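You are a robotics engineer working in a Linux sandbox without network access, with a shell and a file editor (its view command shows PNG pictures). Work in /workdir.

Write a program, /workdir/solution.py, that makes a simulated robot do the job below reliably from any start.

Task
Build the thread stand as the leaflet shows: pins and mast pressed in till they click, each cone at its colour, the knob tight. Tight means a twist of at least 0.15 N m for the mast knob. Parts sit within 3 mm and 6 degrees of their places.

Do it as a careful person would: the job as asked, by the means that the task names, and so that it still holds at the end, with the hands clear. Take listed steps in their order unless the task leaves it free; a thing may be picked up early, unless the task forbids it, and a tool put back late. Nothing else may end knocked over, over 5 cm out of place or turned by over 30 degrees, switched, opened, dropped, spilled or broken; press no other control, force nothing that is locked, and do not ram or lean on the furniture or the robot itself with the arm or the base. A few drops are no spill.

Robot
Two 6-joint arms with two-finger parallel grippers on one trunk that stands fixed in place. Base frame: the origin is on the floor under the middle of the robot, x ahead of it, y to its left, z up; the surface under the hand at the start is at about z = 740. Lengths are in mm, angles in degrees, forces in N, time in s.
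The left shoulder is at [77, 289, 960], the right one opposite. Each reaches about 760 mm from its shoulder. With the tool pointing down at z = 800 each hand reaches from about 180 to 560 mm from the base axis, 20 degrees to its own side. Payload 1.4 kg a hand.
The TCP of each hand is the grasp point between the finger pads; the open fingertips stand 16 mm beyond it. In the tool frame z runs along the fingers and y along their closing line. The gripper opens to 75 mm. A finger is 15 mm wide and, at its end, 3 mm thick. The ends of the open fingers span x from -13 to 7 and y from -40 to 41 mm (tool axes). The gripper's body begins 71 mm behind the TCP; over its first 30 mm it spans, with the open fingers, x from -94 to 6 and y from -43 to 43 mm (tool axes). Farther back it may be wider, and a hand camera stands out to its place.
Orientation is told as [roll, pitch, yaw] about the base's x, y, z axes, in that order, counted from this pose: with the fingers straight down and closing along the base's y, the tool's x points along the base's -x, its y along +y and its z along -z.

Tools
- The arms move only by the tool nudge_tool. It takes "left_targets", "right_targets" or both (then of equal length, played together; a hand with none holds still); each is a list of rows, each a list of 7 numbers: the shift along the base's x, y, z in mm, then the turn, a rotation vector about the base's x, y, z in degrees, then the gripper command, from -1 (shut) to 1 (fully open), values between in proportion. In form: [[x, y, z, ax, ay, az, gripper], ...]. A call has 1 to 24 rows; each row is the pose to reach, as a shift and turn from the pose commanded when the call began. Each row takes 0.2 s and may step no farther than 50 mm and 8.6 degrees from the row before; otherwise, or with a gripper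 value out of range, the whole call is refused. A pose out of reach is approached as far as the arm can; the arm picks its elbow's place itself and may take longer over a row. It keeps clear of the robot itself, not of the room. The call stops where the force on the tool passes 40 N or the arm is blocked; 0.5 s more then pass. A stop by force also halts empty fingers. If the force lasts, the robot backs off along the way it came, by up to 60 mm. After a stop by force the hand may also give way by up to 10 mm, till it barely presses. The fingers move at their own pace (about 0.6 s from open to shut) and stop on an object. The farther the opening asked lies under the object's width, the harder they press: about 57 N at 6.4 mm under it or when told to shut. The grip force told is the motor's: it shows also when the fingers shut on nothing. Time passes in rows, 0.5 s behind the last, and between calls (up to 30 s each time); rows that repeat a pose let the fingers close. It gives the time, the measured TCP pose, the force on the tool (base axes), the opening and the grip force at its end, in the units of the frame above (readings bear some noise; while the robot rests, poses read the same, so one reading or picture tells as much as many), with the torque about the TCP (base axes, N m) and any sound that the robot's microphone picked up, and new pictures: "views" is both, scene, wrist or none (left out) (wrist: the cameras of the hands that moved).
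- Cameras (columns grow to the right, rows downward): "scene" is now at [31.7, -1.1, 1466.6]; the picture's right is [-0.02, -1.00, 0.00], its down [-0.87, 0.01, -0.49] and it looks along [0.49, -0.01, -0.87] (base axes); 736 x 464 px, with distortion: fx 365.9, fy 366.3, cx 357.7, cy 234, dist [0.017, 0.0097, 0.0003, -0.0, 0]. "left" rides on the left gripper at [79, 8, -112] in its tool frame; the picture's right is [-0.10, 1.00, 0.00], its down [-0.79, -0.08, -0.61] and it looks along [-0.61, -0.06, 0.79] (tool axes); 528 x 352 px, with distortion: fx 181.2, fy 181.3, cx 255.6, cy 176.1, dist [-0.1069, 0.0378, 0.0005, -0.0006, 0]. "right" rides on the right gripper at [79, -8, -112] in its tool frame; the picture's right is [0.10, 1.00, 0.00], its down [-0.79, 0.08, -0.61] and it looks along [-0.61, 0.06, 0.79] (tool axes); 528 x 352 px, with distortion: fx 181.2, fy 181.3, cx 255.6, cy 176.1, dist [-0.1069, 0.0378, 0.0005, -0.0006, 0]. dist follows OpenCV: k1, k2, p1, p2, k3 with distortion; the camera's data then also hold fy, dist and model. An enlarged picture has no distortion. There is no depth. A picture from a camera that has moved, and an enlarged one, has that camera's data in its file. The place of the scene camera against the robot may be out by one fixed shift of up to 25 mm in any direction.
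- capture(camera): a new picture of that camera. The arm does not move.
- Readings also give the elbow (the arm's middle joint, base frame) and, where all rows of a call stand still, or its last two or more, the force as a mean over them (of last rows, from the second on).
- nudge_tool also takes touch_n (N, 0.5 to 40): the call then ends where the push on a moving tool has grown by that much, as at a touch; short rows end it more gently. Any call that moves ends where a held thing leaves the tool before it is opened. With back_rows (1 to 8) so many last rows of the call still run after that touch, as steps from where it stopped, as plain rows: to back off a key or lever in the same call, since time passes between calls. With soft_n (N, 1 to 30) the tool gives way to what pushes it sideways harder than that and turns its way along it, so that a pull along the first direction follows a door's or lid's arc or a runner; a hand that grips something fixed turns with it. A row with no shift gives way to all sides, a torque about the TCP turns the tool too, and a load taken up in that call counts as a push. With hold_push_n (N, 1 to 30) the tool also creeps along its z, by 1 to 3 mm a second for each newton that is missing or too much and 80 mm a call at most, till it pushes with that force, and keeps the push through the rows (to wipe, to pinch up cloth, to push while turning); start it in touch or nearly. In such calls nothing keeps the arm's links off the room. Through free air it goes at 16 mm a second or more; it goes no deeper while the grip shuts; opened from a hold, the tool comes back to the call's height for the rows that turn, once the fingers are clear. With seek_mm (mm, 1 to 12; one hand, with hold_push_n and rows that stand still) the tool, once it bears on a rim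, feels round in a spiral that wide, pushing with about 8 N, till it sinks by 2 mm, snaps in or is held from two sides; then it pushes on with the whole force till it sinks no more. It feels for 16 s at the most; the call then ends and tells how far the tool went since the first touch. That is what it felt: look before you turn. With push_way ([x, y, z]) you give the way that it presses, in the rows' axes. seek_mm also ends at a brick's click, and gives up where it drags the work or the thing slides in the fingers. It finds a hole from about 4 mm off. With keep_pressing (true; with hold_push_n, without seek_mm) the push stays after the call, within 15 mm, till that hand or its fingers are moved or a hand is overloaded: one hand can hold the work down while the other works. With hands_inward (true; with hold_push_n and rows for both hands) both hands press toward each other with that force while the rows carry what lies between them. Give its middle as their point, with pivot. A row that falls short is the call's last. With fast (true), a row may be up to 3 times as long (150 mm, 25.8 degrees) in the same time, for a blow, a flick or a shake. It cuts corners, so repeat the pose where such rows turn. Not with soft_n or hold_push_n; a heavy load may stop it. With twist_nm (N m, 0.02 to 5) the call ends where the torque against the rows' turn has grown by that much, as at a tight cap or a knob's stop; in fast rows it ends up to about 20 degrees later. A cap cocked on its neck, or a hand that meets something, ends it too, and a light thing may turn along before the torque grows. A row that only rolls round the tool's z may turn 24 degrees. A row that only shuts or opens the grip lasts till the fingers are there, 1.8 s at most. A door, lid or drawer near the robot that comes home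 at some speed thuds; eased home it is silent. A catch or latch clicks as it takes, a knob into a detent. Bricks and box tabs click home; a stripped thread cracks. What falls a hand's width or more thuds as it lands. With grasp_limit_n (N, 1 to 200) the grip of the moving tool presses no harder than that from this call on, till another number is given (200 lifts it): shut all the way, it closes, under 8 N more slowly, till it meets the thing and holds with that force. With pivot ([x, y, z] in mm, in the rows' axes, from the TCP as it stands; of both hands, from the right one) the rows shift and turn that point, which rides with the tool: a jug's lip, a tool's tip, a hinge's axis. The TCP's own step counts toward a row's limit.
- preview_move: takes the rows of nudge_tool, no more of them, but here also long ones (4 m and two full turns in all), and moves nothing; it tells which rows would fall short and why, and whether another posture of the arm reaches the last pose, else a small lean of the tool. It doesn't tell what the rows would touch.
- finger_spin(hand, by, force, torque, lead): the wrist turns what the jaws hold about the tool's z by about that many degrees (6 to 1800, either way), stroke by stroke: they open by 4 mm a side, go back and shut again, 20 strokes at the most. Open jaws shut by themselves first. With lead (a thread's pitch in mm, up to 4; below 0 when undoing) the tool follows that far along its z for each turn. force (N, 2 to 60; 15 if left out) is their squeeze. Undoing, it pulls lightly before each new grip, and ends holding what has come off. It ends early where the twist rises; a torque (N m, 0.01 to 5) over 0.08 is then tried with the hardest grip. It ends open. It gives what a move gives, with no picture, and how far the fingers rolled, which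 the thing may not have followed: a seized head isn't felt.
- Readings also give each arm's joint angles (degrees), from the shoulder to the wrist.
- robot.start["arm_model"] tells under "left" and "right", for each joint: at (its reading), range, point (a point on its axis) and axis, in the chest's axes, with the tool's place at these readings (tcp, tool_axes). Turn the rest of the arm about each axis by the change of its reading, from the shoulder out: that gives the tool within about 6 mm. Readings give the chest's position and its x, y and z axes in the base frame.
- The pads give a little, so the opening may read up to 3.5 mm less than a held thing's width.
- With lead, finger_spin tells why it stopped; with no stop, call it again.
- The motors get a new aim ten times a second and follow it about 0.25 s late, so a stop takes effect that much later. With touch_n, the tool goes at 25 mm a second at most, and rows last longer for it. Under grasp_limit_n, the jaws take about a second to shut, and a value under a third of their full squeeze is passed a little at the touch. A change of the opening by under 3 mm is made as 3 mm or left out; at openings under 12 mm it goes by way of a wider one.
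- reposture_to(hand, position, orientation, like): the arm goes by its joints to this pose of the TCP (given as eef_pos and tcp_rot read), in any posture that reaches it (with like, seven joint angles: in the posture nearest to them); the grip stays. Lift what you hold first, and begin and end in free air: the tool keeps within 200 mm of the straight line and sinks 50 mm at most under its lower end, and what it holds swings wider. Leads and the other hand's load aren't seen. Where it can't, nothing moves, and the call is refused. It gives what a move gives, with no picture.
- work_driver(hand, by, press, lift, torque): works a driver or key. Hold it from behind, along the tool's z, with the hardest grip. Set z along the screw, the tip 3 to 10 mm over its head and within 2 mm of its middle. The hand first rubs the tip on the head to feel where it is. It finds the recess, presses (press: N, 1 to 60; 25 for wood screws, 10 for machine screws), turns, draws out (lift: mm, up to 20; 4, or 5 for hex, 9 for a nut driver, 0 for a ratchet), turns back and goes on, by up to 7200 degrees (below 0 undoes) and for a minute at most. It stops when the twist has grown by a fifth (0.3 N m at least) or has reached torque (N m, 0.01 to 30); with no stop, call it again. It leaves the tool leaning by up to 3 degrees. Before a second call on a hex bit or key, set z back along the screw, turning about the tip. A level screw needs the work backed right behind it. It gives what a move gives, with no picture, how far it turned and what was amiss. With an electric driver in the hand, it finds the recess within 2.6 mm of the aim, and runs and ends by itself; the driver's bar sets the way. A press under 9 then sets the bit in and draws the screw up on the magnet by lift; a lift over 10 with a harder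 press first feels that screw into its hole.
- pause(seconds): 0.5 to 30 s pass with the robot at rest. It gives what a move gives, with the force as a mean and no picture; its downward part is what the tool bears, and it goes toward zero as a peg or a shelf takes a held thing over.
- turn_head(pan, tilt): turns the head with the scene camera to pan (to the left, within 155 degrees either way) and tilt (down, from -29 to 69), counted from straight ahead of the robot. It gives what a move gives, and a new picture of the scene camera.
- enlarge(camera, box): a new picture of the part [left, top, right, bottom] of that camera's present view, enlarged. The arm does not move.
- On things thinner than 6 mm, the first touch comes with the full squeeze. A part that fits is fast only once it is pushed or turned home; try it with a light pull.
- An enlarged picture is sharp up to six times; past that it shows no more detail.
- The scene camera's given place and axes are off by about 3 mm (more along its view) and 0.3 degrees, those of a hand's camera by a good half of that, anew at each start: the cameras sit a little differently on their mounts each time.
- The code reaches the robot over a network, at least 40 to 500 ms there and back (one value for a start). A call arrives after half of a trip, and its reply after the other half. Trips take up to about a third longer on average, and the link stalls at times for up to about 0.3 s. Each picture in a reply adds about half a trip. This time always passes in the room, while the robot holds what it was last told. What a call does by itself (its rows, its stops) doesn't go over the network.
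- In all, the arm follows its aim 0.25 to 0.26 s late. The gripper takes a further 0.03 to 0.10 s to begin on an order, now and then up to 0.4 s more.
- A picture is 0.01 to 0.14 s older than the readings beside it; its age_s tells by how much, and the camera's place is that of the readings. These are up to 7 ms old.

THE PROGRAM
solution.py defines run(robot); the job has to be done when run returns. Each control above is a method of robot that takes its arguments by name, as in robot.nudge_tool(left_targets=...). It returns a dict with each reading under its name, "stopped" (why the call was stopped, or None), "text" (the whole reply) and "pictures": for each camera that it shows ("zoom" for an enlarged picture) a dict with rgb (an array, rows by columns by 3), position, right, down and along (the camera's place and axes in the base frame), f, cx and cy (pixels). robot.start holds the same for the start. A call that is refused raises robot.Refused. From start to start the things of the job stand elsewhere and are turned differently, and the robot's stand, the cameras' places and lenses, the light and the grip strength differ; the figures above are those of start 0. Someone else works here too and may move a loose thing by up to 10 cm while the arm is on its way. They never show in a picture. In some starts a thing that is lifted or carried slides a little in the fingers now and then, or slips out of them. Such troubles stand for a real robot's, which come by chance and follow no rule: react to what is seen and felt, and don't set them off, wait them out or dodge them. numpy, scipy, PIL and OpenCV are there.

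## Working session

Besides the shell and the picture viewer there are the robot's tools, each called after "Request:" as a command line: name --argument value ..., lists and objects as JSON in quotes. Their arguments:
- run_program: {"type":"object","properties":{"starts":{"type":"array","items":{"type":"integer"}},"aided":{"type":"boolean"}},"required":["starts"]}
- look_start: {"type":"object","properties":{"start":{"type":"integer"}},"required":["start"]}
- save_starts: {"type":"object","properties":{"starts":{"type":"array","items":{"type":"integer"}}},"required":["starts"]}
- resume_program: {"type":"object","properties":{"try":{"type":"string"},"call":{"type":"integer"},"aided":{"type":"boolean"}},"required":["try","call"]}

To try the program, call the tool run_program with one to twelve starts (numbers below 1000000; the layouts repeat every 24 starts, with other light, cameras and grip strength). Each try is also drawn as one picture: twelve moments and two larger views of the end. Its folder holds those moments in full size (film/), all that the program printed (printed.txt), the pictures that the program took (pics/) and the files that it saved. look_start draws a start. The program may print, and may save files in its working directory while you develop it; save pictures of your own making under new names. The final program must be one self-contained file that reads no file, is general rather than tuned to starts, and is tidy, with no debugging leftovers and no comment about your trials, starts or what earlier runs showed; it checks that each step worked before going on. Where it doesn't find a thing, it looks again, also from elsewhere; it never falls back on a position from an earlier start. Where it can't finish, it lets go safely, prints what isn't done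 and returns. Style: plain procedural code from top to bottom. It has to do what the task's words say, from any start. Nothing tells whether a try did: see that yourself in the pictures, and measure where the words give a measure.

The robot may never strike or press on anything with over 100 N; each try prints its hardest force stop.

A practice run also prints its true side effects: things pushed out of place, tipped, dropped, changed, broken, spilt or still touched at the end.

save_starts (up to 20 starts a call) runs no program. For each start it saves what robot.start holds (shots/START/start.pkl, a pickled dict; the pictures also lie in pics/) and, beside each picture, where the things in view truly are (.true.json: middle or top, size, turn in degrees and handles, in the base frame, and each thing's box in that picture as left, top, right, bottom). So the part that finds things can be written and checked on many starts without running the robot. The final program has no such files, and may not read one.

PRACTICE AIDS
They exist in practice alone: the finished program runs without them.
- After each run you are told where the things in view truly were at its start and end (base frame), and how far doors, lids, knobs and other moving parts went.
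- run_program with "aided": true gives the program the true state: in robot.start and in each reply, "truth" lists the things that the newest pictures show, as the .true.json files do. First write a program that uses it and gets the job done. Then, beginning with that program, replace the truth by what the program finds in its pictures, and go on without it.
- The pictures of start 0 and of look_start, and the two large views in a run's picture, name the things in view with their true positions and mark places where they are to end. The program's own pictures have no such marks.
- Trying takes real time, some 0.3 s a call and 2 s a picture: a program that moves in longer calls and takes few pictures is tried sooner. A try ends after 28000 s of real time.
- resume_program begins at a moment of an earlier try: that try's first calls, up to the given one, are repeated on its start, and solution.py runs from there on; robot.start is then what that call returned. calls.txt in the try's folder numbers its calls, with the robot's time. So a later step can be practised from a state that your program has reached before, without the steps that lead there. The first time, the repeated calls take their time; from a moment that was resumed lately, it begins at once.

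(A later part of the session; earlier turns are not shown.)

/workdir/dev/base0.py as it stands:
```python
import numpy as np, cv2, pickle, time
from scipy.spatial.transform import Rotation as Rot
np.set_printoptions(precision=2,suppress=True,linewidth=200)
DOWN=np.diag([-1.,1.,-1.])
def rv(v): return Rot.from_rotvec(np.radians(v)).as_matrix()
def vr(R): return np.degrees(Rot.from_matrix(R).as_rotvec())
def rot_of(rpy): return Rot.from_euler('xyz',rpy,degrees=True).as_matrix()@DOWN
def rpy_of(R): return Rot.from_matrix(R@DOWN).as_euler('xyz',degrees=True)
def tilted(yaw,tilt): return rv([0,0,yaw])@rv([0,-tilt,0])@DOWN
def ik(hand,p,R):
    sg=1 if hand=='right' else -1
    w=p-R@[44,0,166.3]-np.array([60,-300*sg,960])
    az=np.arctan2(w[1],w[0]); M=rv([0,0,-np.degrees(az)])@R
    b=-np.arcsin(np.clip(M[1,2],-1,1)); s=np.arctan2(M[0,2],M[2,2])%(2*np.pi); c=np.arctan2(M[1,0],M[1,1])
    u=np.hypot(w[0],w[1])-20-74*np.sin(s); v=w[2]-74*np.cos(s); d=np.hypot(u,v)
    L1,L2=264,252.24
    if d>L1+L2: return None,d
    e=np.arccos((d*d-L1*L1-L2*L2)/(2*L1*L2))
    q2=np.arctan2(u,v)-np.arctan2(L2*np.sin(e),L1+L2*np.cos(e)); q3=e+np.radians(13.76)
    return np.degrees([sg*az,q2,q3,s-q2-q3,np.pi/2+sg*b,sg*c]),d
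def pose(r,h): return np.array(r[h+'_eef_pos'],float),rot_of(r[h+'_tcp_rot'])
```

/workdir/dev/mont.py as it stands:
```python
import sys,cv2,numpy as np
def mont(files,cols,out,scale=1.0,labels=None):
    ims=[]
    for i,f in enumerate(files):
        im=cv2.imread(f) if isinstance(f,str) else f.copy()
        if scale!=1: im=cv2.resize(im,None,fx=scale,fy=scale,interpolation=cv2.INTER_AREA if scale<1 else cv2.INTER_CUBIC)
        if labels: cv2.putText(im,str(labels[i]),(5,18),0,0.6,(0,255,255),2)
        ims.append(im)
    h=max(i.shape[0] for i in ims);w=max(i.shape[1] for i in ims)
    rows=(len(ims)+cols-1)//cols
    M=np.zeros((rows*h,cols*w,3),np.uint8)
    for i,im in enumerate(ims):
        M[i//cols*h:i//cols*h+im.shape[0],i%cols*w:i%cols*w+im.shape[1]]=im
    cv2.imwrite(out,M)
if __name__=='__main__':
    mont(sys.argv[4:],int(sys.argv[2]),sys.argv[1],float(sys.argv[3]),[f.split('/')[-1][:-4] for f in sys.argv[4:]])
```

View /workdir/dev/a.png

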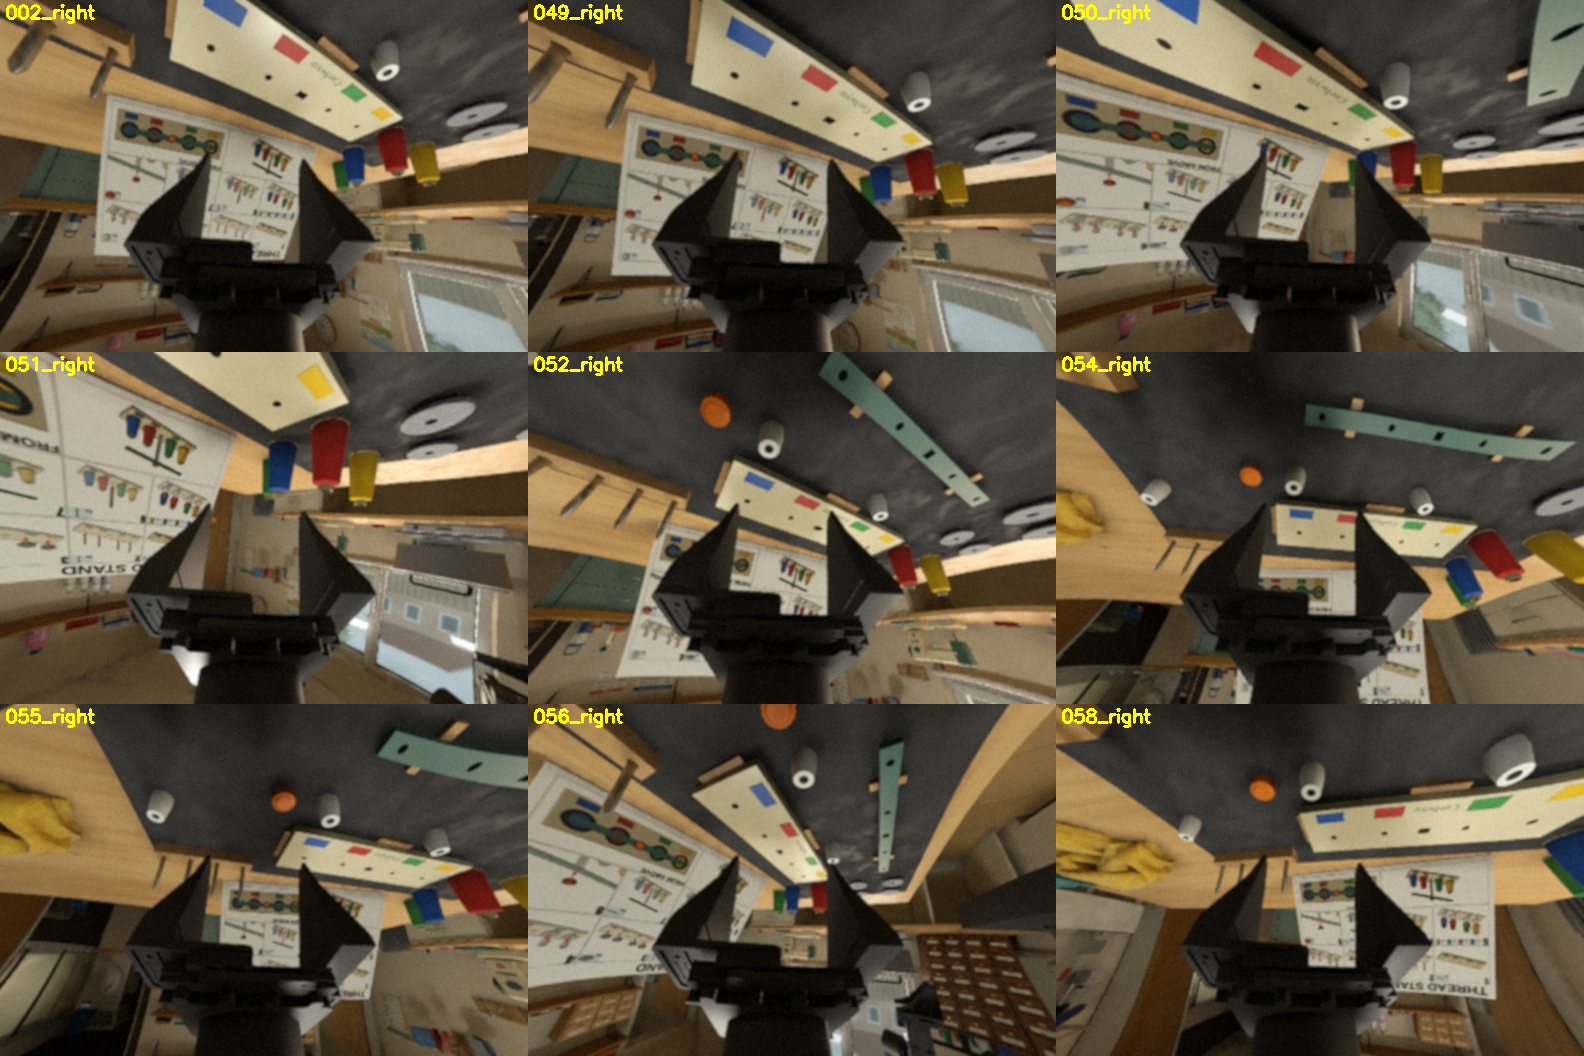

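View /workdir/dev/b.png

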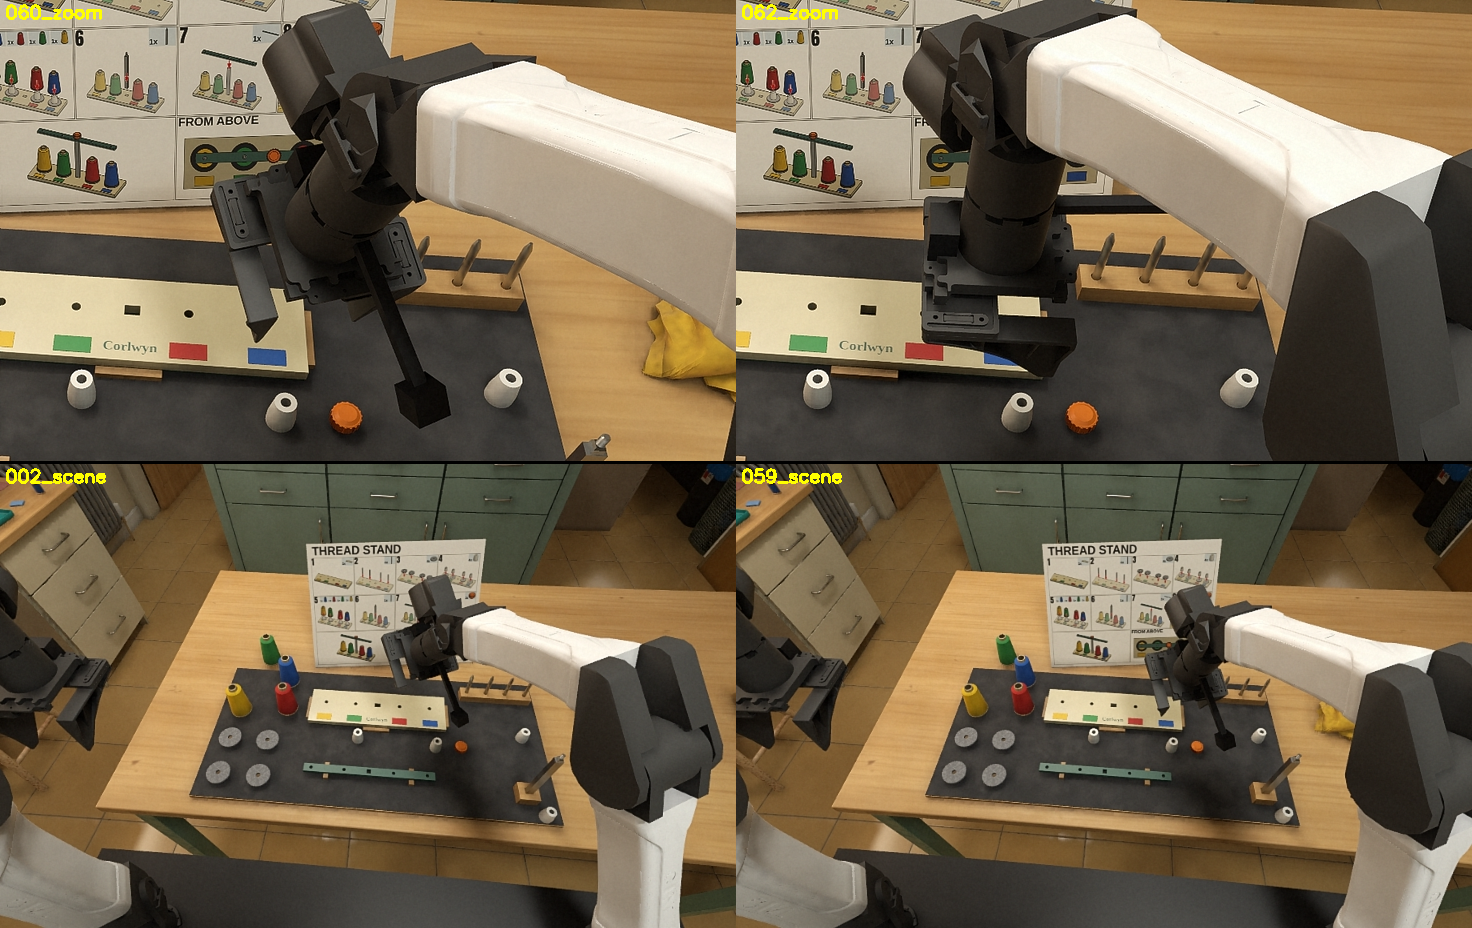

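```bash
cd /workdir; cat >> dev/base0.py <<'E'
def project(c,P):
    d=np.asarray(P,float)-c['position']; z=d@c['along']; x=d@c['right']/z; y=d@c['down']/z
    if 'dist' in c:
        k1,k2,p1,p2,k3=c['dist']; r2=x*x+y*y; k=1+r2*(k1+r2*(k2+r2*k3))
        x,y=x*k+2*p1*x*y+p2*(r2+2*x*x),y*k+p1*(r2+2*y*y)+2*p2*x*y
    return np.stack([c['f']*x+c['cx'],c.get('fy',c['f'])*y+c['cy']],-1)
def rays(c,uv):
    uv=np.asarray(uv,float); n=np.stack([(uv[...,0]-c['cx'])/c['f'],(uv[...,1]-c['cy'])/c.get('fy',c['f'])],-1)
    if 'dist' in c:
        n=cv2.undistortPointsIter(n.reshape(-1,1,2),np.eye(3),np.array(c['dist'],float),None,None,(1,30,0)).reshape(n.shape)
    return n[...,:1]*c['right']+n[...,1:]*c['down']+c['along']
def onplane(c,uv,z):
    d=rays(c,uv); return c['position']+d*((z-c['position'][2])/d[...,2])[...,None]
class Rig:
    def __init__(s,robot):
        s.robot=robot; s.r=robot.start; s.cmd={h:pose(s.r,h) for h in('left','right')}; s.g={'left':1,'right':1}; s.log=[]
    def rows(s,h,p,R,n=None):
        p0,R0=s.cmd[h]; d=np.array(p)-p0; w=vr(R@R0.T)
        n=n or int(max(1,np.ceil(np.linalg.norm(d)/40),np.ceil(np.linalg.norm(w)/8)))
        return [[float(x) for x in (*(d*k/n),*(w*k/n),s.g[h])] for k in range(1,n+1)]
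    def go(s,h,p,R=None,views='none',n=None,**kw):
        R=s.cmd[h][1] if R is None else R
        s.r=s.robot.nudge_tool(**{h+'_targets':s.rows(h,p,R,n)},views=views,**kw); s.cmd[h]=(np.array(p,float),R)
        s.log.append(('go',h,p,R,s.r)); return s.r
    def park(s):
        T={'left':([230,500,1000],tilted(45,0)),'right':([200,-530,1010],tilted(-55,0))}
        for h in T:
            p,R=s.cmd[h]; s.go(h,[p[0]-20,p[1],1000]); s.go(h,*T[h])
    def zoom(s,c,P,half,cam='scene'):
        u,v=project(c,P); r=s.robot.enlarge(camera=cam,box=[float(u-half),float(v-half*.626),float(u+half),float(v+half*.626)])
        return r['pictures']['zoom']
E
cat > dev/e2.py <<'E'
def run(robot):
    g=Rig(robot); g.park()
    r=robot.turn_head(pan=-3,tilt=57); c=r['pictures']['scene']
    T=r['truth']; out={'scene':c,'truth':T,'truth0':robot.start['truth'],'tiles':[],'close':[]}
    for x in (320,580):
        for y in (300,-30,-380):
            out['tiles'].append(g.zoom(c,[x,y,760],c['f']*.30))
    b=[t for t in T if t['name']=='thread guide bar'][0]['centre']
    for d in ([170,70,763],[170,-70,763],[225,-290,790],[0,-330,830],[20,270,763],[0,0,763]):
        out['close'].append(g.zoom(c,[b[0]+d[0],b[1]+d[1],d[2]],c['f']*(.15 if d[2]!=830 else .17)))
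    pickle.dump(out,open('survey.pkl','wb'))
E
cat dev/base0.py dev/e2.py > solution.py
```

```text
(no output)
```

Request:
run_program --starts '[1,4,7,13,14,20]' --aided true

```text
start 1: the program ran to its end; ended at 13 s after 17 calls; force stops 0; side effects: none; picture: runs/006_start1/film.png
truly, at the start (base frame, mm): felt disc middle [380.0, 235.0, 761.0], turned -90.0 degrees; cone holder middle [288.0, -245.0, 766.0], turned 75.0 degrees; yellow overlock cone middle [487.0, 266.0, 793.0], turned 87.0 degrees; felt disc middle [380.0, 150.0, 761.0], turned -90.0 degrees; cone holder middle [364.0, -226.0, 766.0], turned 79.0 degrees; green overlock cone middle [683.0, 235.0, 758.0], turned -101.0 degrees; felt disc middle [295.0, 235.0, 761.0], turned -90.0 degrees; cone holder middle [402.0, -452.0, 766.0], turned -120.0 degrees; red overlock cone middle [480.0, 186.0, 793.0], turned -76.0 degrees; felt disc middle [295.0, 150.0, 761.0], turned -90.0 degrees; cone holder middle [531.0, -511.0, 751.0], turned 33.0 degrees; blue overlock cone middle [550.0, 150.0, 793.0], turned -90.0 degrees; thread guide bar middle [320.0, -80.0, 763.0], turned -90.0 degrees; spool pin middle [545.0, -303.0, 792.0], turned -90.0 degrees; spool pin middle [545.0, -348.0, 792.0], turned -90.0 degrees; spool pin middle [545.0, -393.0, 792.0], turned -90.0 degrees
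truly, at the end (base frame, mm): felt disc middle [380.0, 235.0, 761.0], turned -90.0 degrees; cone holder middle [288.0, -245.0, 766.0], turned 75.0 degrees; yellow overlock cone middle [487.0, 266.0, 793.0], turned 87.0 degrees; felt disc middle [380.0, 150.0, 761.0], turned -90.0 degrees; cone holder middle [364.0, -226.0, 766.0], turned 79.0 degrees; green overlock cone middle [683.0, 235.0, 758.0], turned -101.0 degrees; felt disc middle [295.0, 235.0, 761.0], turned -90.0 degrees; cone holder middle [402.0, -452.0, 766.0], turned -120.0 degrees; red overlock cone middle [480.0, 186.0, 793.0], turned -76.0 degrees; felt disc middle [295.0, 150.0, 761.0], turned -90.0 degrees; cone holder middle [531.0, -511.0, 751.0], turned 33.0 degrees; blue overlock cone middle [550.0, 150.0, 793.0], turned -90.0 degrees; thread guide bar middle [320.0, -80.0, 763.0], turned -90.0 degrees; spool pin middle [545.0, -303.0, 792.0], turned -90.0 degrees; spool pin middle [545.0, -348.0, 792.0], turned -90.0 degrees; spool pin middle [545.0, -393.0, 792.0], turned -90.0 degrees

start 4: the program ran to its end; ended at 8 s after 17 calls; force stops 0; side effects: none; picture: runs/006_start4/film.png
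truly, at the start (base frame, mm): felt disc middle [430.0, 285.0, 761.0], turned -90.0 degrees; cone holder middle [283.0, -449.0, 751.0], turned 164.0 degrees; yellow overlock cone middle [530.0, 321.0, 793.0], turned -180.0 degrees; felt disc middle [430.0, 200.0, 761.0], turned -90.0 degrees; cone holder middle [309.0, -122.0, 766.0], turned -63.0 degrees; green overlock cone middle [595.0, 311.0, 793.0], turned -102.0 degrees; felt disc middle [345.0, 285.0, 761.0], turned -90.0 degrees; cone holder middle [348.0, -240.0, 766.0], turned -120.0 degrees; red overlock cone middle [521.0, 168.0, 793.0], turned 81.0 degrees; felt disc middle [345.0, 200.0, 761.0], turned -90.0 degrees; cone holder middle [409.0, -385.0, 766.0], turned -139.0 degrees; blue overlock cone middle [721.0, 234.0, 758.0], turned 100.0 degrees; thread guide bar middle [370.0, -30.0, 763.0], turned -90.0 degrees; spool pin middle [595.0, -253.0, 792.0], turned -90.0 degrees; spool pin middle [595.0, -298.0, 792.0], turned -90.0 degrees; spool pin middle [595.0, -343.0, 792.0], turned -90.0 degrees
truly, at the end (base frame, mm): felt disc middle [430.0, 285.0, 761.0], turned -90.0 degrees; cone holder middle [283.0, -449.0, 751.0], turned 164.0 degrees; yellow overlock cone middle [530.0, 321.0, 793.0], turned -180.0 degrees; felt disc middle [430.0, 200.0, 761.0], turned -90.0 degrees; cone holder middle [309.0, -122.0, 766.0], turned -63.0 degrees; green overlock cone middle [595.0, 311.0, 793.0], turned -102.0 degrees; felt disc middle [345.0, 285.0, 761.0], turned -90.0 degrees; cone holder middle [348.0, -240.0, 766.0], turned -120.0 degrees; red overlock cone middle [521.0, 168.0, 793.0], turned 81.0 degrees; felt disc middle [345.0, 200.0, 761.0], turned -90.0 degrees; cone holder middle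 [409.0, -385.0, 766.0], turned -139.0 degrees; blue overlock cone middle [721.0, 234.0, 758.0], turned 100.0 degrees; thread guide bar middle [370.0, -30.0, 763.0], turned -90.0 degrees; spool pin middle [595.0, -253.0, 792.0], turned -90.0 degrees; spool pin middle [595.0, -298.0, 792.0], turned -90.0 degrees; spool pin middle [595.0, -343.0, 792.0], turned -90.0 degrees

start 7: the program ran to its end; ended at 9 s after 17 calls; force stops 0; side effects: none; picture: runs/006_start7/film.png
truly, at the start (base frame, mm): felt disc middle [480.0, 285.0, 761.0], turned -90.0 degrees; cone holder middle [566.0, -452.0, 751.0], turned 159.0 degrees; yellow overlock cone middle [576.0, 307.0, 793.0], turned 28.0 degrees; felt disc middle [480.0, 200.0, 761.0], turned -90.0 degrees; cone holder middle [359.0, -183.0, 766.0], turned 118.0 degrees; green overlock cone middle [674.0, 306.0, 793.0], turned 58.0 degrees; felt disc middle [395.0, 285.0, 761.0], turned -90.0 degrees; cone holder middle [465.0, -5.0, 766.0], turned -71.0 degrees; red overlock cone middle [556.0, 219.0, 793.0], turned -91.0 degrees; felt disc middle [395.0, 200.0, 761.0], turned -90.0 degrees; cone holder middle [327.0, -251.0, 755.0], turned 26.0 degrees; blue overlock cone middle [666.0, 203.0, 793.0], turned 10.0 degrees; thread guide bar middle [420.0, -30.0, 763.0], turned -90.0 degrees; spool pin middle [645.0, -253.0, 792.0], turned -90.0 degrees; spool pin middle [645.0, -298.0, 792.0], turned -90.0 degrees; spool pin middle [645.0, -343.0, 792.0], turned -90.0 degrees
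truly, at the end (base frame, mm): felt disc middle [480.0, 285.0, 761.0], turned -90.0 degrees; cone holder middle [566.0, -452.0, 751.0], turned 159.0 degrees; yellow overlock cone middle [576.0, 307.0, 793.0], turned 28.0 degrees; felt disc middle [480.0, 200.0, 761.0], turned -90.0 degrees; cone holder middle [359.0, -183.0, 766.0], turned 118.0 degrees; green overlock cone middle [674.0, 306.0, 793.0], turned 58.0 degrees; felt disc middle [395.0, 285.0, 761.0], turned -90.0 degrees; cone holder middle [465.0, -5.0, 766.0], turned -71.0 degrees; red overlock cone middle [556.0, 219.0, 793.0], turned -91.0 degrees; felt disc middle [395.0, 200.0, 761.0], turned -90.0 degrees; cone holder middle [327.0, -251.0, 755.0], turned 26.0 degrees; blue overlock cone middle [666.0, 203.0, 793.0], turned 10.0 degrees; thread guide bar middle [420.0, -30.0, 763.0], turned -90.0 degrees; spool pin middle [645.0, -253.0, 792.0], turned -90.0 degrees; spool pin middle [645.0, -298.0, 792.0], turned -90.0 degrees; spool pin middle [645.0, -343.0, 792.0], turned -90.0 degrees

start 13: the program ran to its end; ended at 14 s after 17 calls; force stops 0; side effects: none; picture: runs/006_start13/film.png
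truly, at the start (base frame, mm): felt disc middle [330.0, 385.0, 761.0], turned -90.0 degrees; cone holder middle [375.0, -168.0, 766.0], turned -86.0 degrees; yellow overlock cone middle [425.0, 403.0, 793.0], turned 90.0 degrees; felt disc middle [330.0, 300.0, 761.0], turned -90.0 degrees; cone holder middle [298.0, -116.0, 766.0], turned -33.0 degrees; green overlock cone middle [541.0, 420.0, 793.0], turned -57.0 degrees; felt disc middle [245.0, 385.0, 761.0], turned -90.0 degrees; cone holder middle [334.0, -267.0, 766.0], turned 99.0 degrees; red overlock cone middle [415.0, 300.0, 793.0], turned -90.0 degrees; felt disc middle [245.0, 300.0, 761.0], turned -90.0 degrees; cone holder middle [387.0, -229.0, 766.0], turned 3.0 degrees; blue overlock cone middle [512.0, 278.0, 793.0], turned -163.0 degrees; thread guide bar middle [270.0, 70.0, 763.0], turned -90.0 degrees; spool pin middle [495.0, -152.0, 792.0], turned -90.0 degrees; spool pin middle [495.0, -197.0, 792.0], turned -90.0 degrees; spool pin middle [495.0, -242.0, 792.0], turned -90.0 degrees
truly, at the end (base frame, mm): felt disc middle [330.0, 385.0, 761.0], turned -90.0 degrees; cone holder middle [375.0, -168.0, 766.0], turned -86.0 degrees; yellow overlock cone middle [425.0, 403.0, 793.0], turned 90.0 degrees; felt disc middle [330.0, 300.0, 761.0], turned -90.0 degrees; cone holder middle [298.0, -116.0, 766.0], turned -33.0 degrees; green overlock cone middle [541.0, 420.0, 793.0], turned -57.0 degrees; felt disc middle [245.0, 385.0, 761.0], turned -90.0 degrees; cone holder middle [334.0, -267.0, 766.0], turned 99.0 degrees; red overlock cone middle [415.0, 300.0, 793.0], turned -90.0 degrees; felt disc middle [245.0, 300.0, 761.0], turned -90.0 degrees; cone holder middle [387.0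, -229.0, 766.0], turned 3.0 degrees; blue overlock cone middle [512.0, 278.0, 793.0], turned -163.0 degrees; thread guide bar middle [270.0, 70.0, 763.0], turned -90.0 degrees; spool pin middle [495.0, -152.0, 792.0], turned -90.0 degrees; spool pin middle [495.0, -197.0, 792.0], turned -90.0 degrees; spool pin middle [495.0, -242.0, 792.0], turned -90.0 degrees

start 14: the program ran to its end; ended at 9 s after 17 calls; force stops 0; side effects: none; picture: runs/006_start14/film.png
truly, at the start (base frame, mm): felt disc middle [380.0, 435.0, 761.0], turned -90.0 degrees; cone holder middle [448.0, -301.0, 751.0], turned -2.0 degrees; yellow overlock cone middle [465.0, 435.0, 793.0], turned -90.0 degrees; felt disc middle [380.0, 350.0, 761.0], turned -90.0 degrees; cone holder middle [379.0, -262.0, 766.0], turned 108.0 degrees; green overlock cone middle [552.0, 418.0, 793.0], turned 3.0 degrees; felt disc middle [295.0, 435.0, 761.0], turned -90.0 degrees; cone holder middle [229.0, 180.0, 755.0], turned -134.0 degrees; red overlock cone middle [485.0, 312.0, 793.0], turned -76.0 degrees; felt disc middle [295.0, 350.0, 761.0], turned -90.0 degrees; cone holder middle [333.0, -143.0, 766.0], turned -121.0 degrees; blue overlock cone middle [626.0, 366.0, 782.0], turned 13.0 degrees; thread guide bar middle [320.0, 120.0, 763.0], turned -90.0 degrees; spool pin middle [545.0, -103.0, 792.0], turned -90.0 degrees; spool pin middle [545.0, -148.0, 792.0], turned -90.0 degrees; spool pin middle [545.0, -193.0, 792.0], turned -90.0 degrees
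truly, at the end (base frame, mm): felt disc middle [380.0, 435.0, 761.0], turned -90.0 degrees; cone holder middle [448.0, -301.0, 751.0], turned -2.0 degrees; yellow overlock cone middle [465.0, 435.0, 793.0], turned -90.0 degrees; felt disc middle [380.0, 350.0, 761.0], turned -90.0 degrees; cone holder middle [379.0, -262.0, 766.0], turned 108.0 degrees; green overlock cone middle [552.0, 418.0, 793.0], turned 3.0 degrees; felt disc middle [295.0, 435.0, 761.0], turned -90.0 degrees; cone holder middle [229.0, 180.0, 755.0], turned -134.0 degrees; red overlock cone middle [485.0, 312.0, 793.0], turned -76.0 degrees; felt disc middle [295.0, 350.0, 761.0], turned -90.0 degrees; cone holder middle [333.0, -143.0, 766.0], turned -121.0 degrees; blue overlock cone middle [626.0, 366.0, 782.0], turned 13.0 degrees; thread guide bar middle [320.0, 120.0, 763.0], turned -90.0 degrees; spool pin middle [545.0, -103.0, 792.0], turned -90.0 degrees; spool pin middle [545.0, -148.0, 792.0], turned -90.0 degrees; spool pin middle [545.0, -193.0, 792.0], turned -90.0 degrees

start 20: the program ran to its end; ended at 9 s after 17 calls; force stops 0; side effects: none; picture: runs/006_start20/film.png
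truly, at the start (base frame, mm): felt disc middle [380.0, 235.0, 761.0], turned -90.0 degrees; cone holder middle [286.0, -453.0, 766.0], turned -98.0 degrees; yellow overlock cone middle [467.0, 244.0, 793.0], turned 145.0 degrees; felt disc middle [380.0, 150.0, 761.0], turned -90.0 degrees; cone holder middle [556.0, -508.0, 751.0], turned -29.0 degrees; green overlock cone middle [563.0, 247.0, 793.0], turned -111.0 degrees; felt disc middle [295.0, 235.0, 761.0], turned -90.0 degrees; cone holder middle [372.0, -502.0, 751.0], turned -178.0 degrees; red overlock cone middle [473.0, 124.0, 793.0], turned -61.0 degrees; felt disc middle [295.0, 150.0, 761.0], turned -90.0 degrees; cone holder middle [371.0, -148.0, 766.0], turned 64.0 degrees; blue overlock cone middle [639.0, 211.0, 782.0], turned -174.0 degrees; thread guide bar middle [320.0, -80.0, 763.0], turned -90.0 degrees; spool pin middle [545.0, -303.0, 792.0], turned -90.0 degrees; spool pin middle [545.0, -348.0, 792.0], turned -90.0 degrees; spool pin middle [545.0, -393.0, 792.0], turned -90.0 degrees
truly, at the end (base frame, mm): felt disc middle [380.0, 235.0, 761.0], turned -90.0 degrees; cone holder middle [286.0, -453.0, 766.0], turned -98.0 degrees; yellow overlock cone middle [467.0, 244.0, 793.0], turned 145.0 degrees; felt disc middle [380.0, 150.0, 761.0], turned -90.0 degrees; cone holder middle [556.0, -508.0, 751.0], turned -29.0 degrees; green overlock cone middle [563.0, 247.0, 793.0], turned -111.0 degrees; felt disc middle [295.0, 235.0, 761.0], turned -90.0 degrees; cone holder middle [372.0, -502.0, 751.0], turned -178.0 degrees; red overlock cone middle [473.0, 124.0, 793.0], turned -61.0 degrees; felt disc middle [295.0, 150.0, 761.0], turned -90.0 degrees; cone holder middle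 [371.0, -148.0, 766.0], turned 64.0 degrees; blue overlock cone middle [639.0, 211.0, 782.0], turned -174.0 degrees; thread guide bar middle [320.0, -80.0, 763.0], turned -90.0 degrees; spool pin middle [545.0, -303.0, 792.0], turned -90.0 degrees; spool pin middle [545.0, -348.0, 792.0], turned -90.0 degrees; spool pin middle [545.0, -393.0, 792.0], turned -90.0 degrees
```

```bash
cd /workdir; ls runs; ls -la runs/*start20
```

```text
003_start5
004_start5
005_start5
006_start1
006_start13
006_start14
006_start20
006_start4
006_start7
total 14112
drwxr-xr-x  4 agent agent     4096 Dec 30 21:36 .
drwxr-xr-x 11 agent agent     4096 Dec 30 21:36 ..
-rw-r--r--  1 agent agent      294 Jan  1  1970 calls.txt
drwxr-xr-x  2 agent agent     4096 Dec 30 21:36 film
-rw-r--r--  1 agent agent  1174750 Jan  1  1970 film.png
drwxr-xr-x  2 agent agent     4096 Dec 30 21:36 pics
-rw-r--r--  1 agent agent        0 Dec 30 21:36 printed.txt
-rw-r--r--  1 agent agent     3679 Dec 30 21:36 solution.py
-rw-r--r--  1 agent agent 13248293 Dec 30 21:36 survey.pkl
```

```bash
cd /workdir; cat > dev/v.py <<'E'
import sys,pickle,glob
sys.path.insert(0,'/workdir/dev')
from base0 import *
from mont import mont
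def bgr(p): return np.ascontiguousarray(p['rgb'][:,:,::-1])
def last(s='*'): return sorted(glob.glob(f'/workdir/runs/*_start{s}'))[-1]
E
python3 -c "
from dev.v import *
d=pickle.load(open('runs/006_start20/survey.pkl','rb'))
mont([bgr(p) for p in d['tiles']],2,'dev/a.png')
mont([bgr(p) for p in d['close']],2,'dev/b.png')
"
```

```text
(no output)
```

View /workdir/dev/a.png

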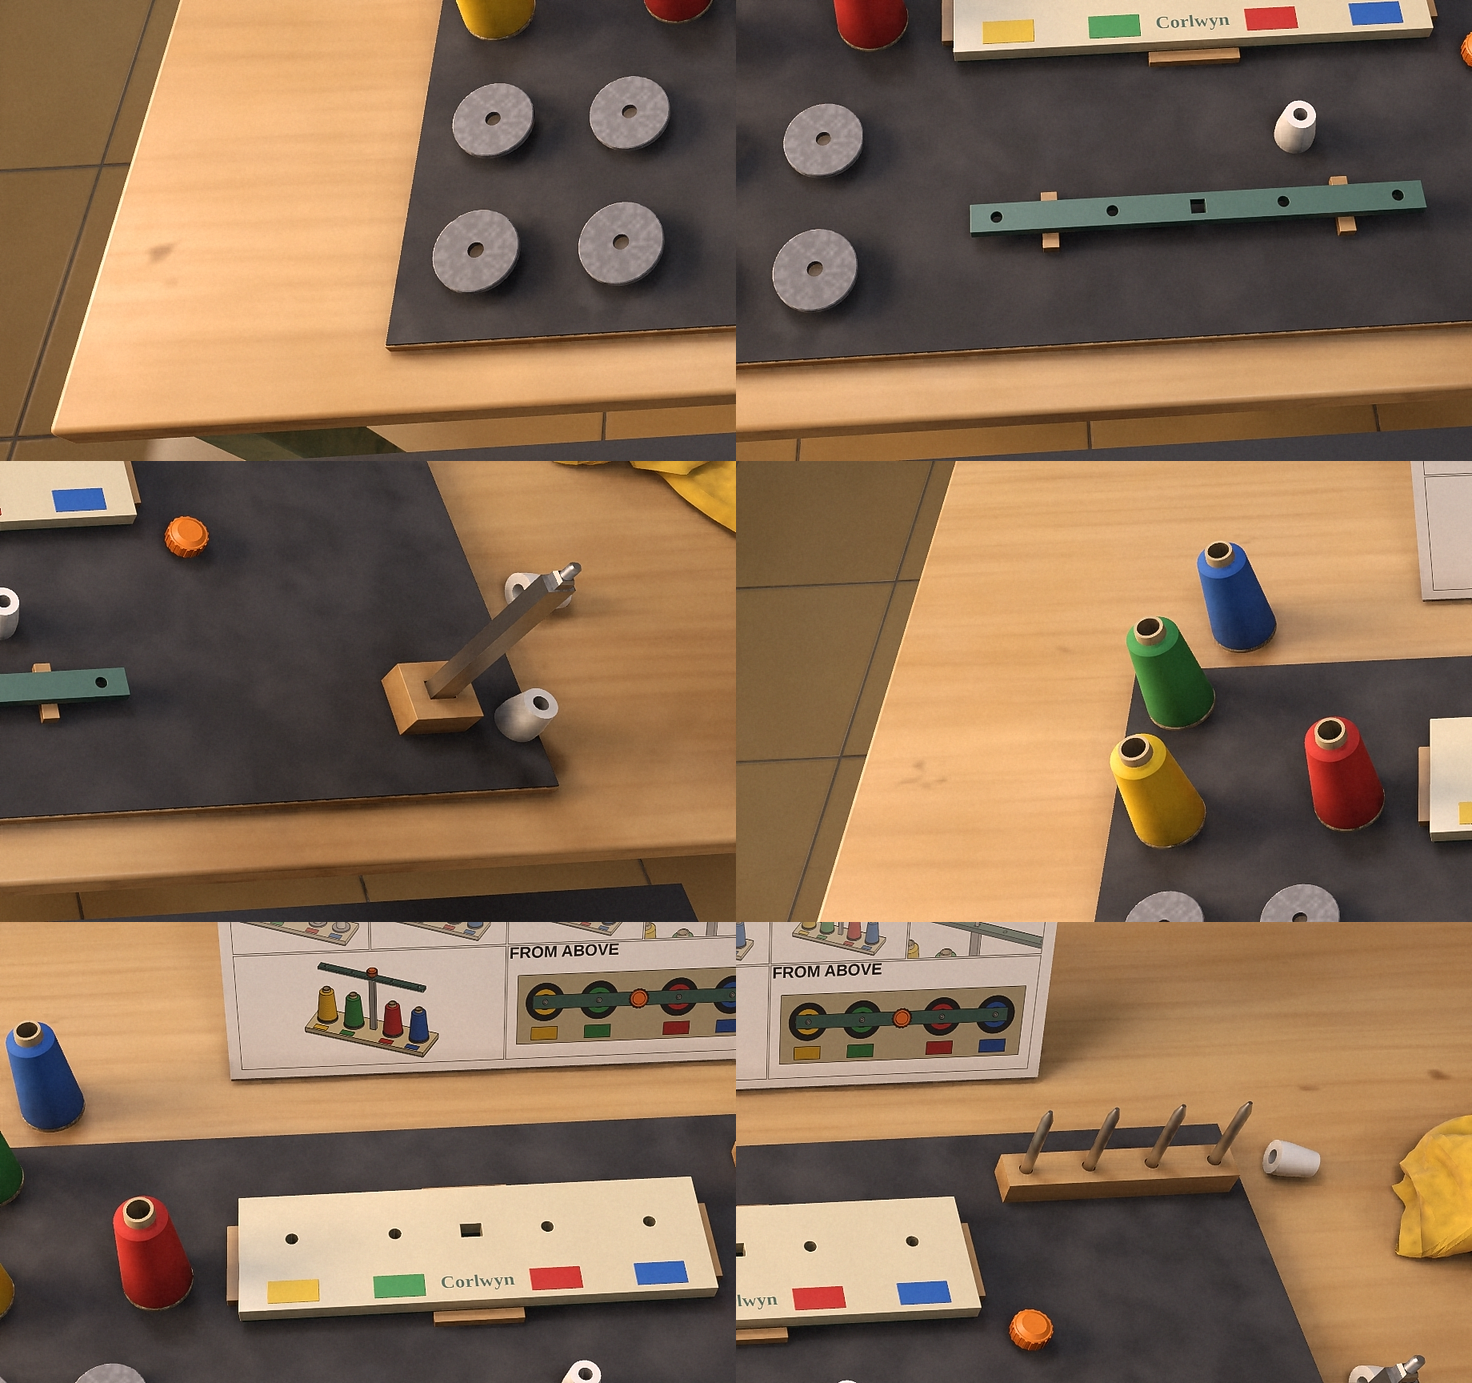

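View /workdir/dev/b.png

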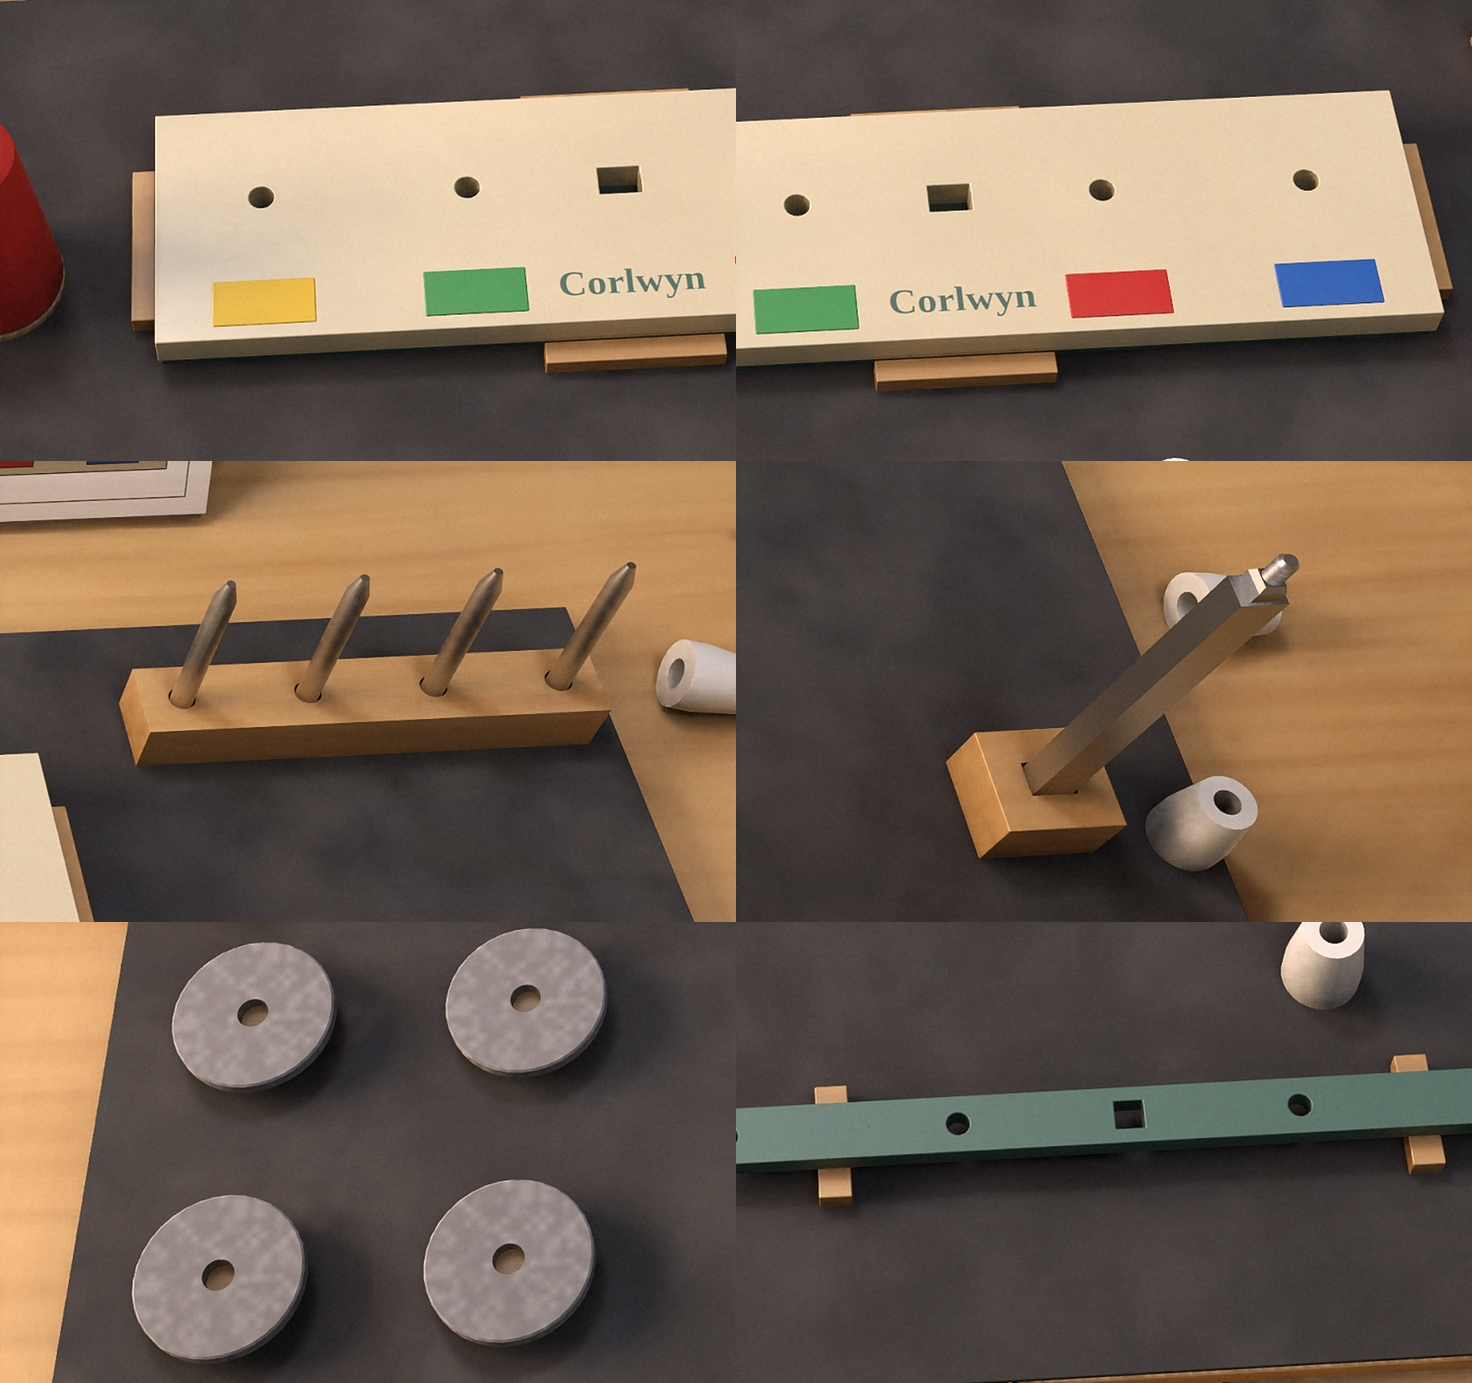

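```bash
cd /workdir; cat > dev/meas.py <<'E'
from v import *
from scipy.optimize import least_squares
d=pickle.load(open('/workdir/runs/006_start20/survey.pkl','rb'))
def pick(kind,u,v):
    i=int(v//461)*2+int(u//736); return d[kind][i],np.array([u%736,v%461.])
K=[('close',253,1012.5,[380,235,764]),('close',525.5,998,[380,150,764]),('close',218,1275,[295,235,764]),('close',508.5,1259,[295,150,764]),
('close',1128.5,1114,[320,-80,767]),('close',231.5,583,[545,-302.5,833]),('close',364.5,577,[545,-347.5,833]),('close',498.5,571.5,[545,-392.5,833]),('close',1227.5,802,[286,-453,781]),('tiles',1300,114,[371,-148,781]),('tiles',1218,552,[639,211,825]),('tiles',1329,732,[473,124,836]),('tiles',1133,749,[467,244,836])]
def fix(c,x):
    R=rv(x[3:]); c=dict(c); c['position']=c['position']+x[:3]
    for k in('right','down','along'): c[k]=R@c[k]
    return c
def res(x): return np.concatenate([project(fix(pick(k,u,v)[0],x),P)-pick(k,u,v)[1] for k,u,v,P in K])
s=least_squares(res,np.zeros(6)); x=s.x; print(x,s.fun)
def M(k,u,v,z):
    c,uv=pick(k,u,v); return onplane(fix(c,x),uv,z)-[320,-80,0]
for z in (763,765,767):
  print('z',z)
  for n,u,v in [('holeY',261,197.5),('holeG',467,187),('holeR',1101.5,190),('holeB',1305.5,180),('FL',156,343),('BL',155,116.5),('BR',1389,91),('FR',1443,313),('sq1',596,168),('sq2',638.5,166),('sq3',642,191.5),('sq4',598,193.5),('y1',213,282.5),('y2',315,278),('y3',316.5,321.5),('y4',214,326),('b1',1275,264),('b3',1384,302)]:
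    print(n,M('close',u,v,z)[:2],end='; ')
print()
for z in (751,753,755): print('FLbottom',M('close',158,361,z),M('close',1438,330,z))
print('bar holes',[M('tiles',u,v,767) for u,v in((996,217),(1112,210.5),(1283,201.5),(1398,195))],'corners',[M('tiles',u,v,767) for u,v in((970,206),(970,233),(1423,181),(1427,208))],'sq',[M('close',u,v,767) for u,v in((1113,1102),(1142.5,1100.5),(1144.5,1127),(1114,1128.5))])
print('mat',[M('tiles',u,v,751) for u,v in((387,347),(557,786),(1139,671),(1217,1124))])
print('table',[M('tiles',u,v,740) for u,v in((53,431),(736,391),(736,870),(178,0))])
print('leaflet',[M('tiles',u,v,740) for u,v in((231,1080),(1037,1077))])
print('rack bottom',[M('close',u,v,751) for u,v in((120,706),(137,766),(589,744))])
for z in (773,775,777): print('rack top',z,[M('close',u,v,z) for u,v in((133,669),(151,731),(611,710),(182,699),(558,680))])
print('block bottom',[M('close',u,v,751) for u,v in((947,762),(981,858),(1094,851))])
for z in (773,776,781): print('block top',z,[M('close',u,v,z) for u,v in((975,733),(1011,831),(1127,824),(1032,795),(1076,792))])
for z in (905,915,925,935): print('mast',z,[M('close',u,v,z) for u,v in((1227,576),(1240,606),(1288,603),(1287,564))])
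for z in (761,765,769): print('knob',z,[M('tiles',u,v,z) for u,v in((187,533),(164,535),(210,535))])
E
cd dev; python3 meas.py
```

```text
[-8.07  5.26 -8.98  0.28 -0.14 -0.32] [ 0.11  0.75 -0.09  0.76  0.43  0.03 -0.3  -0.2  -0.09  0.29 -0.75  0.4   0.19  0.07 -0.26 -0.75  0.26  0.33 -0.16  0.08  0.35 -0.87  0.31 -1.6   0.44 -1.01]
z 763
holeY [174.   112.26]; holeG [174.08  41.62]; holeR [173.91 -63.2 ]; holeB [ 173.83 -133.74]; FL [118.61 148.04]; BL [210.19 148.56]; BR [ 209.64 -169.88]; FR [ 118.16 -169.64]; sq1 [179.26  -3.28]; sq2 [179.21 -17.98]; sq3 [168.64 -18.06]; sq4 [168.73  -2.95]; y1 [140.87 129.03]; y2 [140.6   94.89]; y3 [123.68  94.96]; y4 [123.97 128.88]; b1 [ 140.57 -117.37]; b3 [ 123.57 -150.96]; z 765
holeY [172.67 112.17]; holeG [172.75  41.73]; holeR [172.59 -62.79]; holeB [ 172.5  -133.13]; FL [117.45 147.85]; BL [208.76 148.37]; BR [ 208.21 -169.17]; FR [ 117.   -168.93]; sq1 [177.92  -3.04]; sq2 [177.87 -17.69]; sq3 [167.33 -17.78]; sq4 [167.41  -2.71]; y1 [139.64 128.9 ]; y2 [139.37  94.85]; y3 [122.49  94.92]; y4 [122.79 128.75]; b1 [ 139.34 -116.8 ]; b3 [ 122.38 -150.3 ]; z 767
holeY [171.35 112.08]; holeG [171.43  41.84]; holeR [171.26 -62.38]; holeB [ 171.17 -132.51]; FL [116.28 147.66]; BL [207.33 148.18]; BR [ 206.78 -168.45]; FR [ 115.83 -168.21]; sq1 [176.58  -2.8 ]; sq2 [176.53 -17.41]; sq3 [166.02 -17.5 ]; sq4 [166.1   -2.47]; y1 [138.41 128.76]; y2 [138.13  94.82]; y3 [121.31  94.88]; y4 [121.6  128.61]; b1 [ 138.11 -116.23]; b3 [ 121.2  -149.64]; 
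FLbottom [118.65 148.51 751.  ] [ 118.67 -170.86  751.  ]
FLbottom [117.5  148.32 753.  ] [ 117.52 -170.15  753.  ]
FLbottom [116.35 148.13 755.  ] [ 116.37 -169.45  755.  ]
bar holes [array([ -0.09, 122.18, 767.  ]), array([ -0.02,  52.07, 767.  ]), array([ -0.31, -51.87, 767.  ]), array([  -0.21, -122.24,  767.  ])] corners [array([  7.93, 137.8 , 767.  ]), array([ -9.36, 137.89, 767.  ]), array([   8.02, -139.3 ,  767.  ]), array([  -9.6 , -138.07,  767.  ])] sq [array([  4.19,   4.23, 767.  ]), array([  4.15,  -4.77, 767.  ]), array([ -4.44,  -4.43, 767.  ]), array([ -4.38,   4.82, 767.  ])]
mat [array([-75.36, 362.92, 751.  ]), array([ -74.43, -382.2 ,  751.  ]), array([274.49, 361.99, 751.  ]), array([ 272.81, -383.01,  751.  ])]
table [array([-108.45,  547.48,  740.  ]), array([-87.26, 276.01, 740.  ]), array([130.73, 613.75, 740.  ]), array([175.59, 550.85, 740.  ])]
leaflet [array([338.95, 156.87, 740.  ]), array([ 336.41, -265.57,  740.  ])]
rack bottom [array([ 237.49, -208.13,  751.  ]), array([ 210.58, -208.35,  751.  ]), array([ 210.45, -371.83,  751.  ])]
rack top 773 [array([ 237.2 , -207.36,  773.  ]), array([ 209.7, -207.6,  773. ]), array([ 209.05, -370.25,  773.  ]), array([ 222.92, -221.6 ,  773.  ]), array([ 223.24, -355.93,  773.  ])]
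rack top 775 [array([ 235.67, -206.53,  775.  ]), array([ 208.25, -206.77,  775.  ]), array([ 207.6 , -368.94,  775.  ]), array([ 221.43, -220.73,  775.  ]), array([ 221.75, -354.66,  775.  ])]
rack top 777 [array([ 234.14, -205.69,  777.  ]), array([ 206.8 , -205.93,  777.  ]), array([ 206.16, -367.63,  777.  ]), array([ 219.94, -219.85,  777.  ]), array([ 220.26, -353.39,  777.  ])]
block bottom [array([  -2.26, -300.65,  751.  ]), array([ -37.73, -300.98,  751.  ]), array([ -37.52, -340.42,  751.  ])]
block top 773 [array([  -1.21, -301.85,  773.  ]), array([ -36.83, -302.27,  773.  ]), array([ -36.67, -341.78,  773.  ]), array([ -24.64, -313.62,  773.  ]), array([ -24.45, -328.79,  773.  ])]
block top 776 [array([  -2.46, -300.18,  776.  ]), array([ -37.93, -300.6 ,  776.  ]), array([ -37.77, -339.94,  776.  ]), array([ -25.79, -311.9 ,  776.  ]), array([ -25.6, -327. ,  776. ])]
block top 781 [array([  -4.56, -297.41,  781.  ]), array([ -39.77, -297.83,  781.  ]), array([ -39.61, -336.88,  781.  ]), array([ -27.72, -309.05,  781.  ]), array([ -27.53, -324.04,  781.  ])]
mast 905 [array([ -12.37, -317.42,  905.  ]), array([ -22.15, -317.34,  905.  ]), array([ -22.02, -331.46,  905.  ]), array([  -9.54, -336.31,  905.  ])]
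mast 915 [array([ -17.36, -310.28,  915.  ]), array([ -26.96, -310.21,  915.  ]), array([ -26.83, -324.07,  915.  ]), array([ -14.57, -328.83,  915.  ])]
mast 925 [array([ -22.34, -303.14,  925.  ]), array([ -31.77, -303.07,  925.  ]), array([ -31.64, -316.68,  925.  ]), array([ -19.61, -321.36,  925.  ])]
mast 935 [array([ -27.33, -296.01,  935.  ]), array([ -36.58, -295.94,  935.  ]), array([ -36.46, -309.29,  935.  ]), array([ -24.65, -313.88,  935.  ])]
knob 761 [array([ 103.6 , -200.79,  761.  ]), array([ 103.  , -185.37,  761.  ]), array([ 101.2 , -215.51,  761.  ])]
knob 765 [array([ 101.36, -199.19,  765.  ]), array([ 100.76, -183.85,  765.  ]), array([  98.97, -213.82,  765.  ])]
knob 769 [array([  99.11, -197.58,  769.  ]), array([  98.51, -182.33,  769.  ]), array([  96.74, -212.13,  769.  ])]
```

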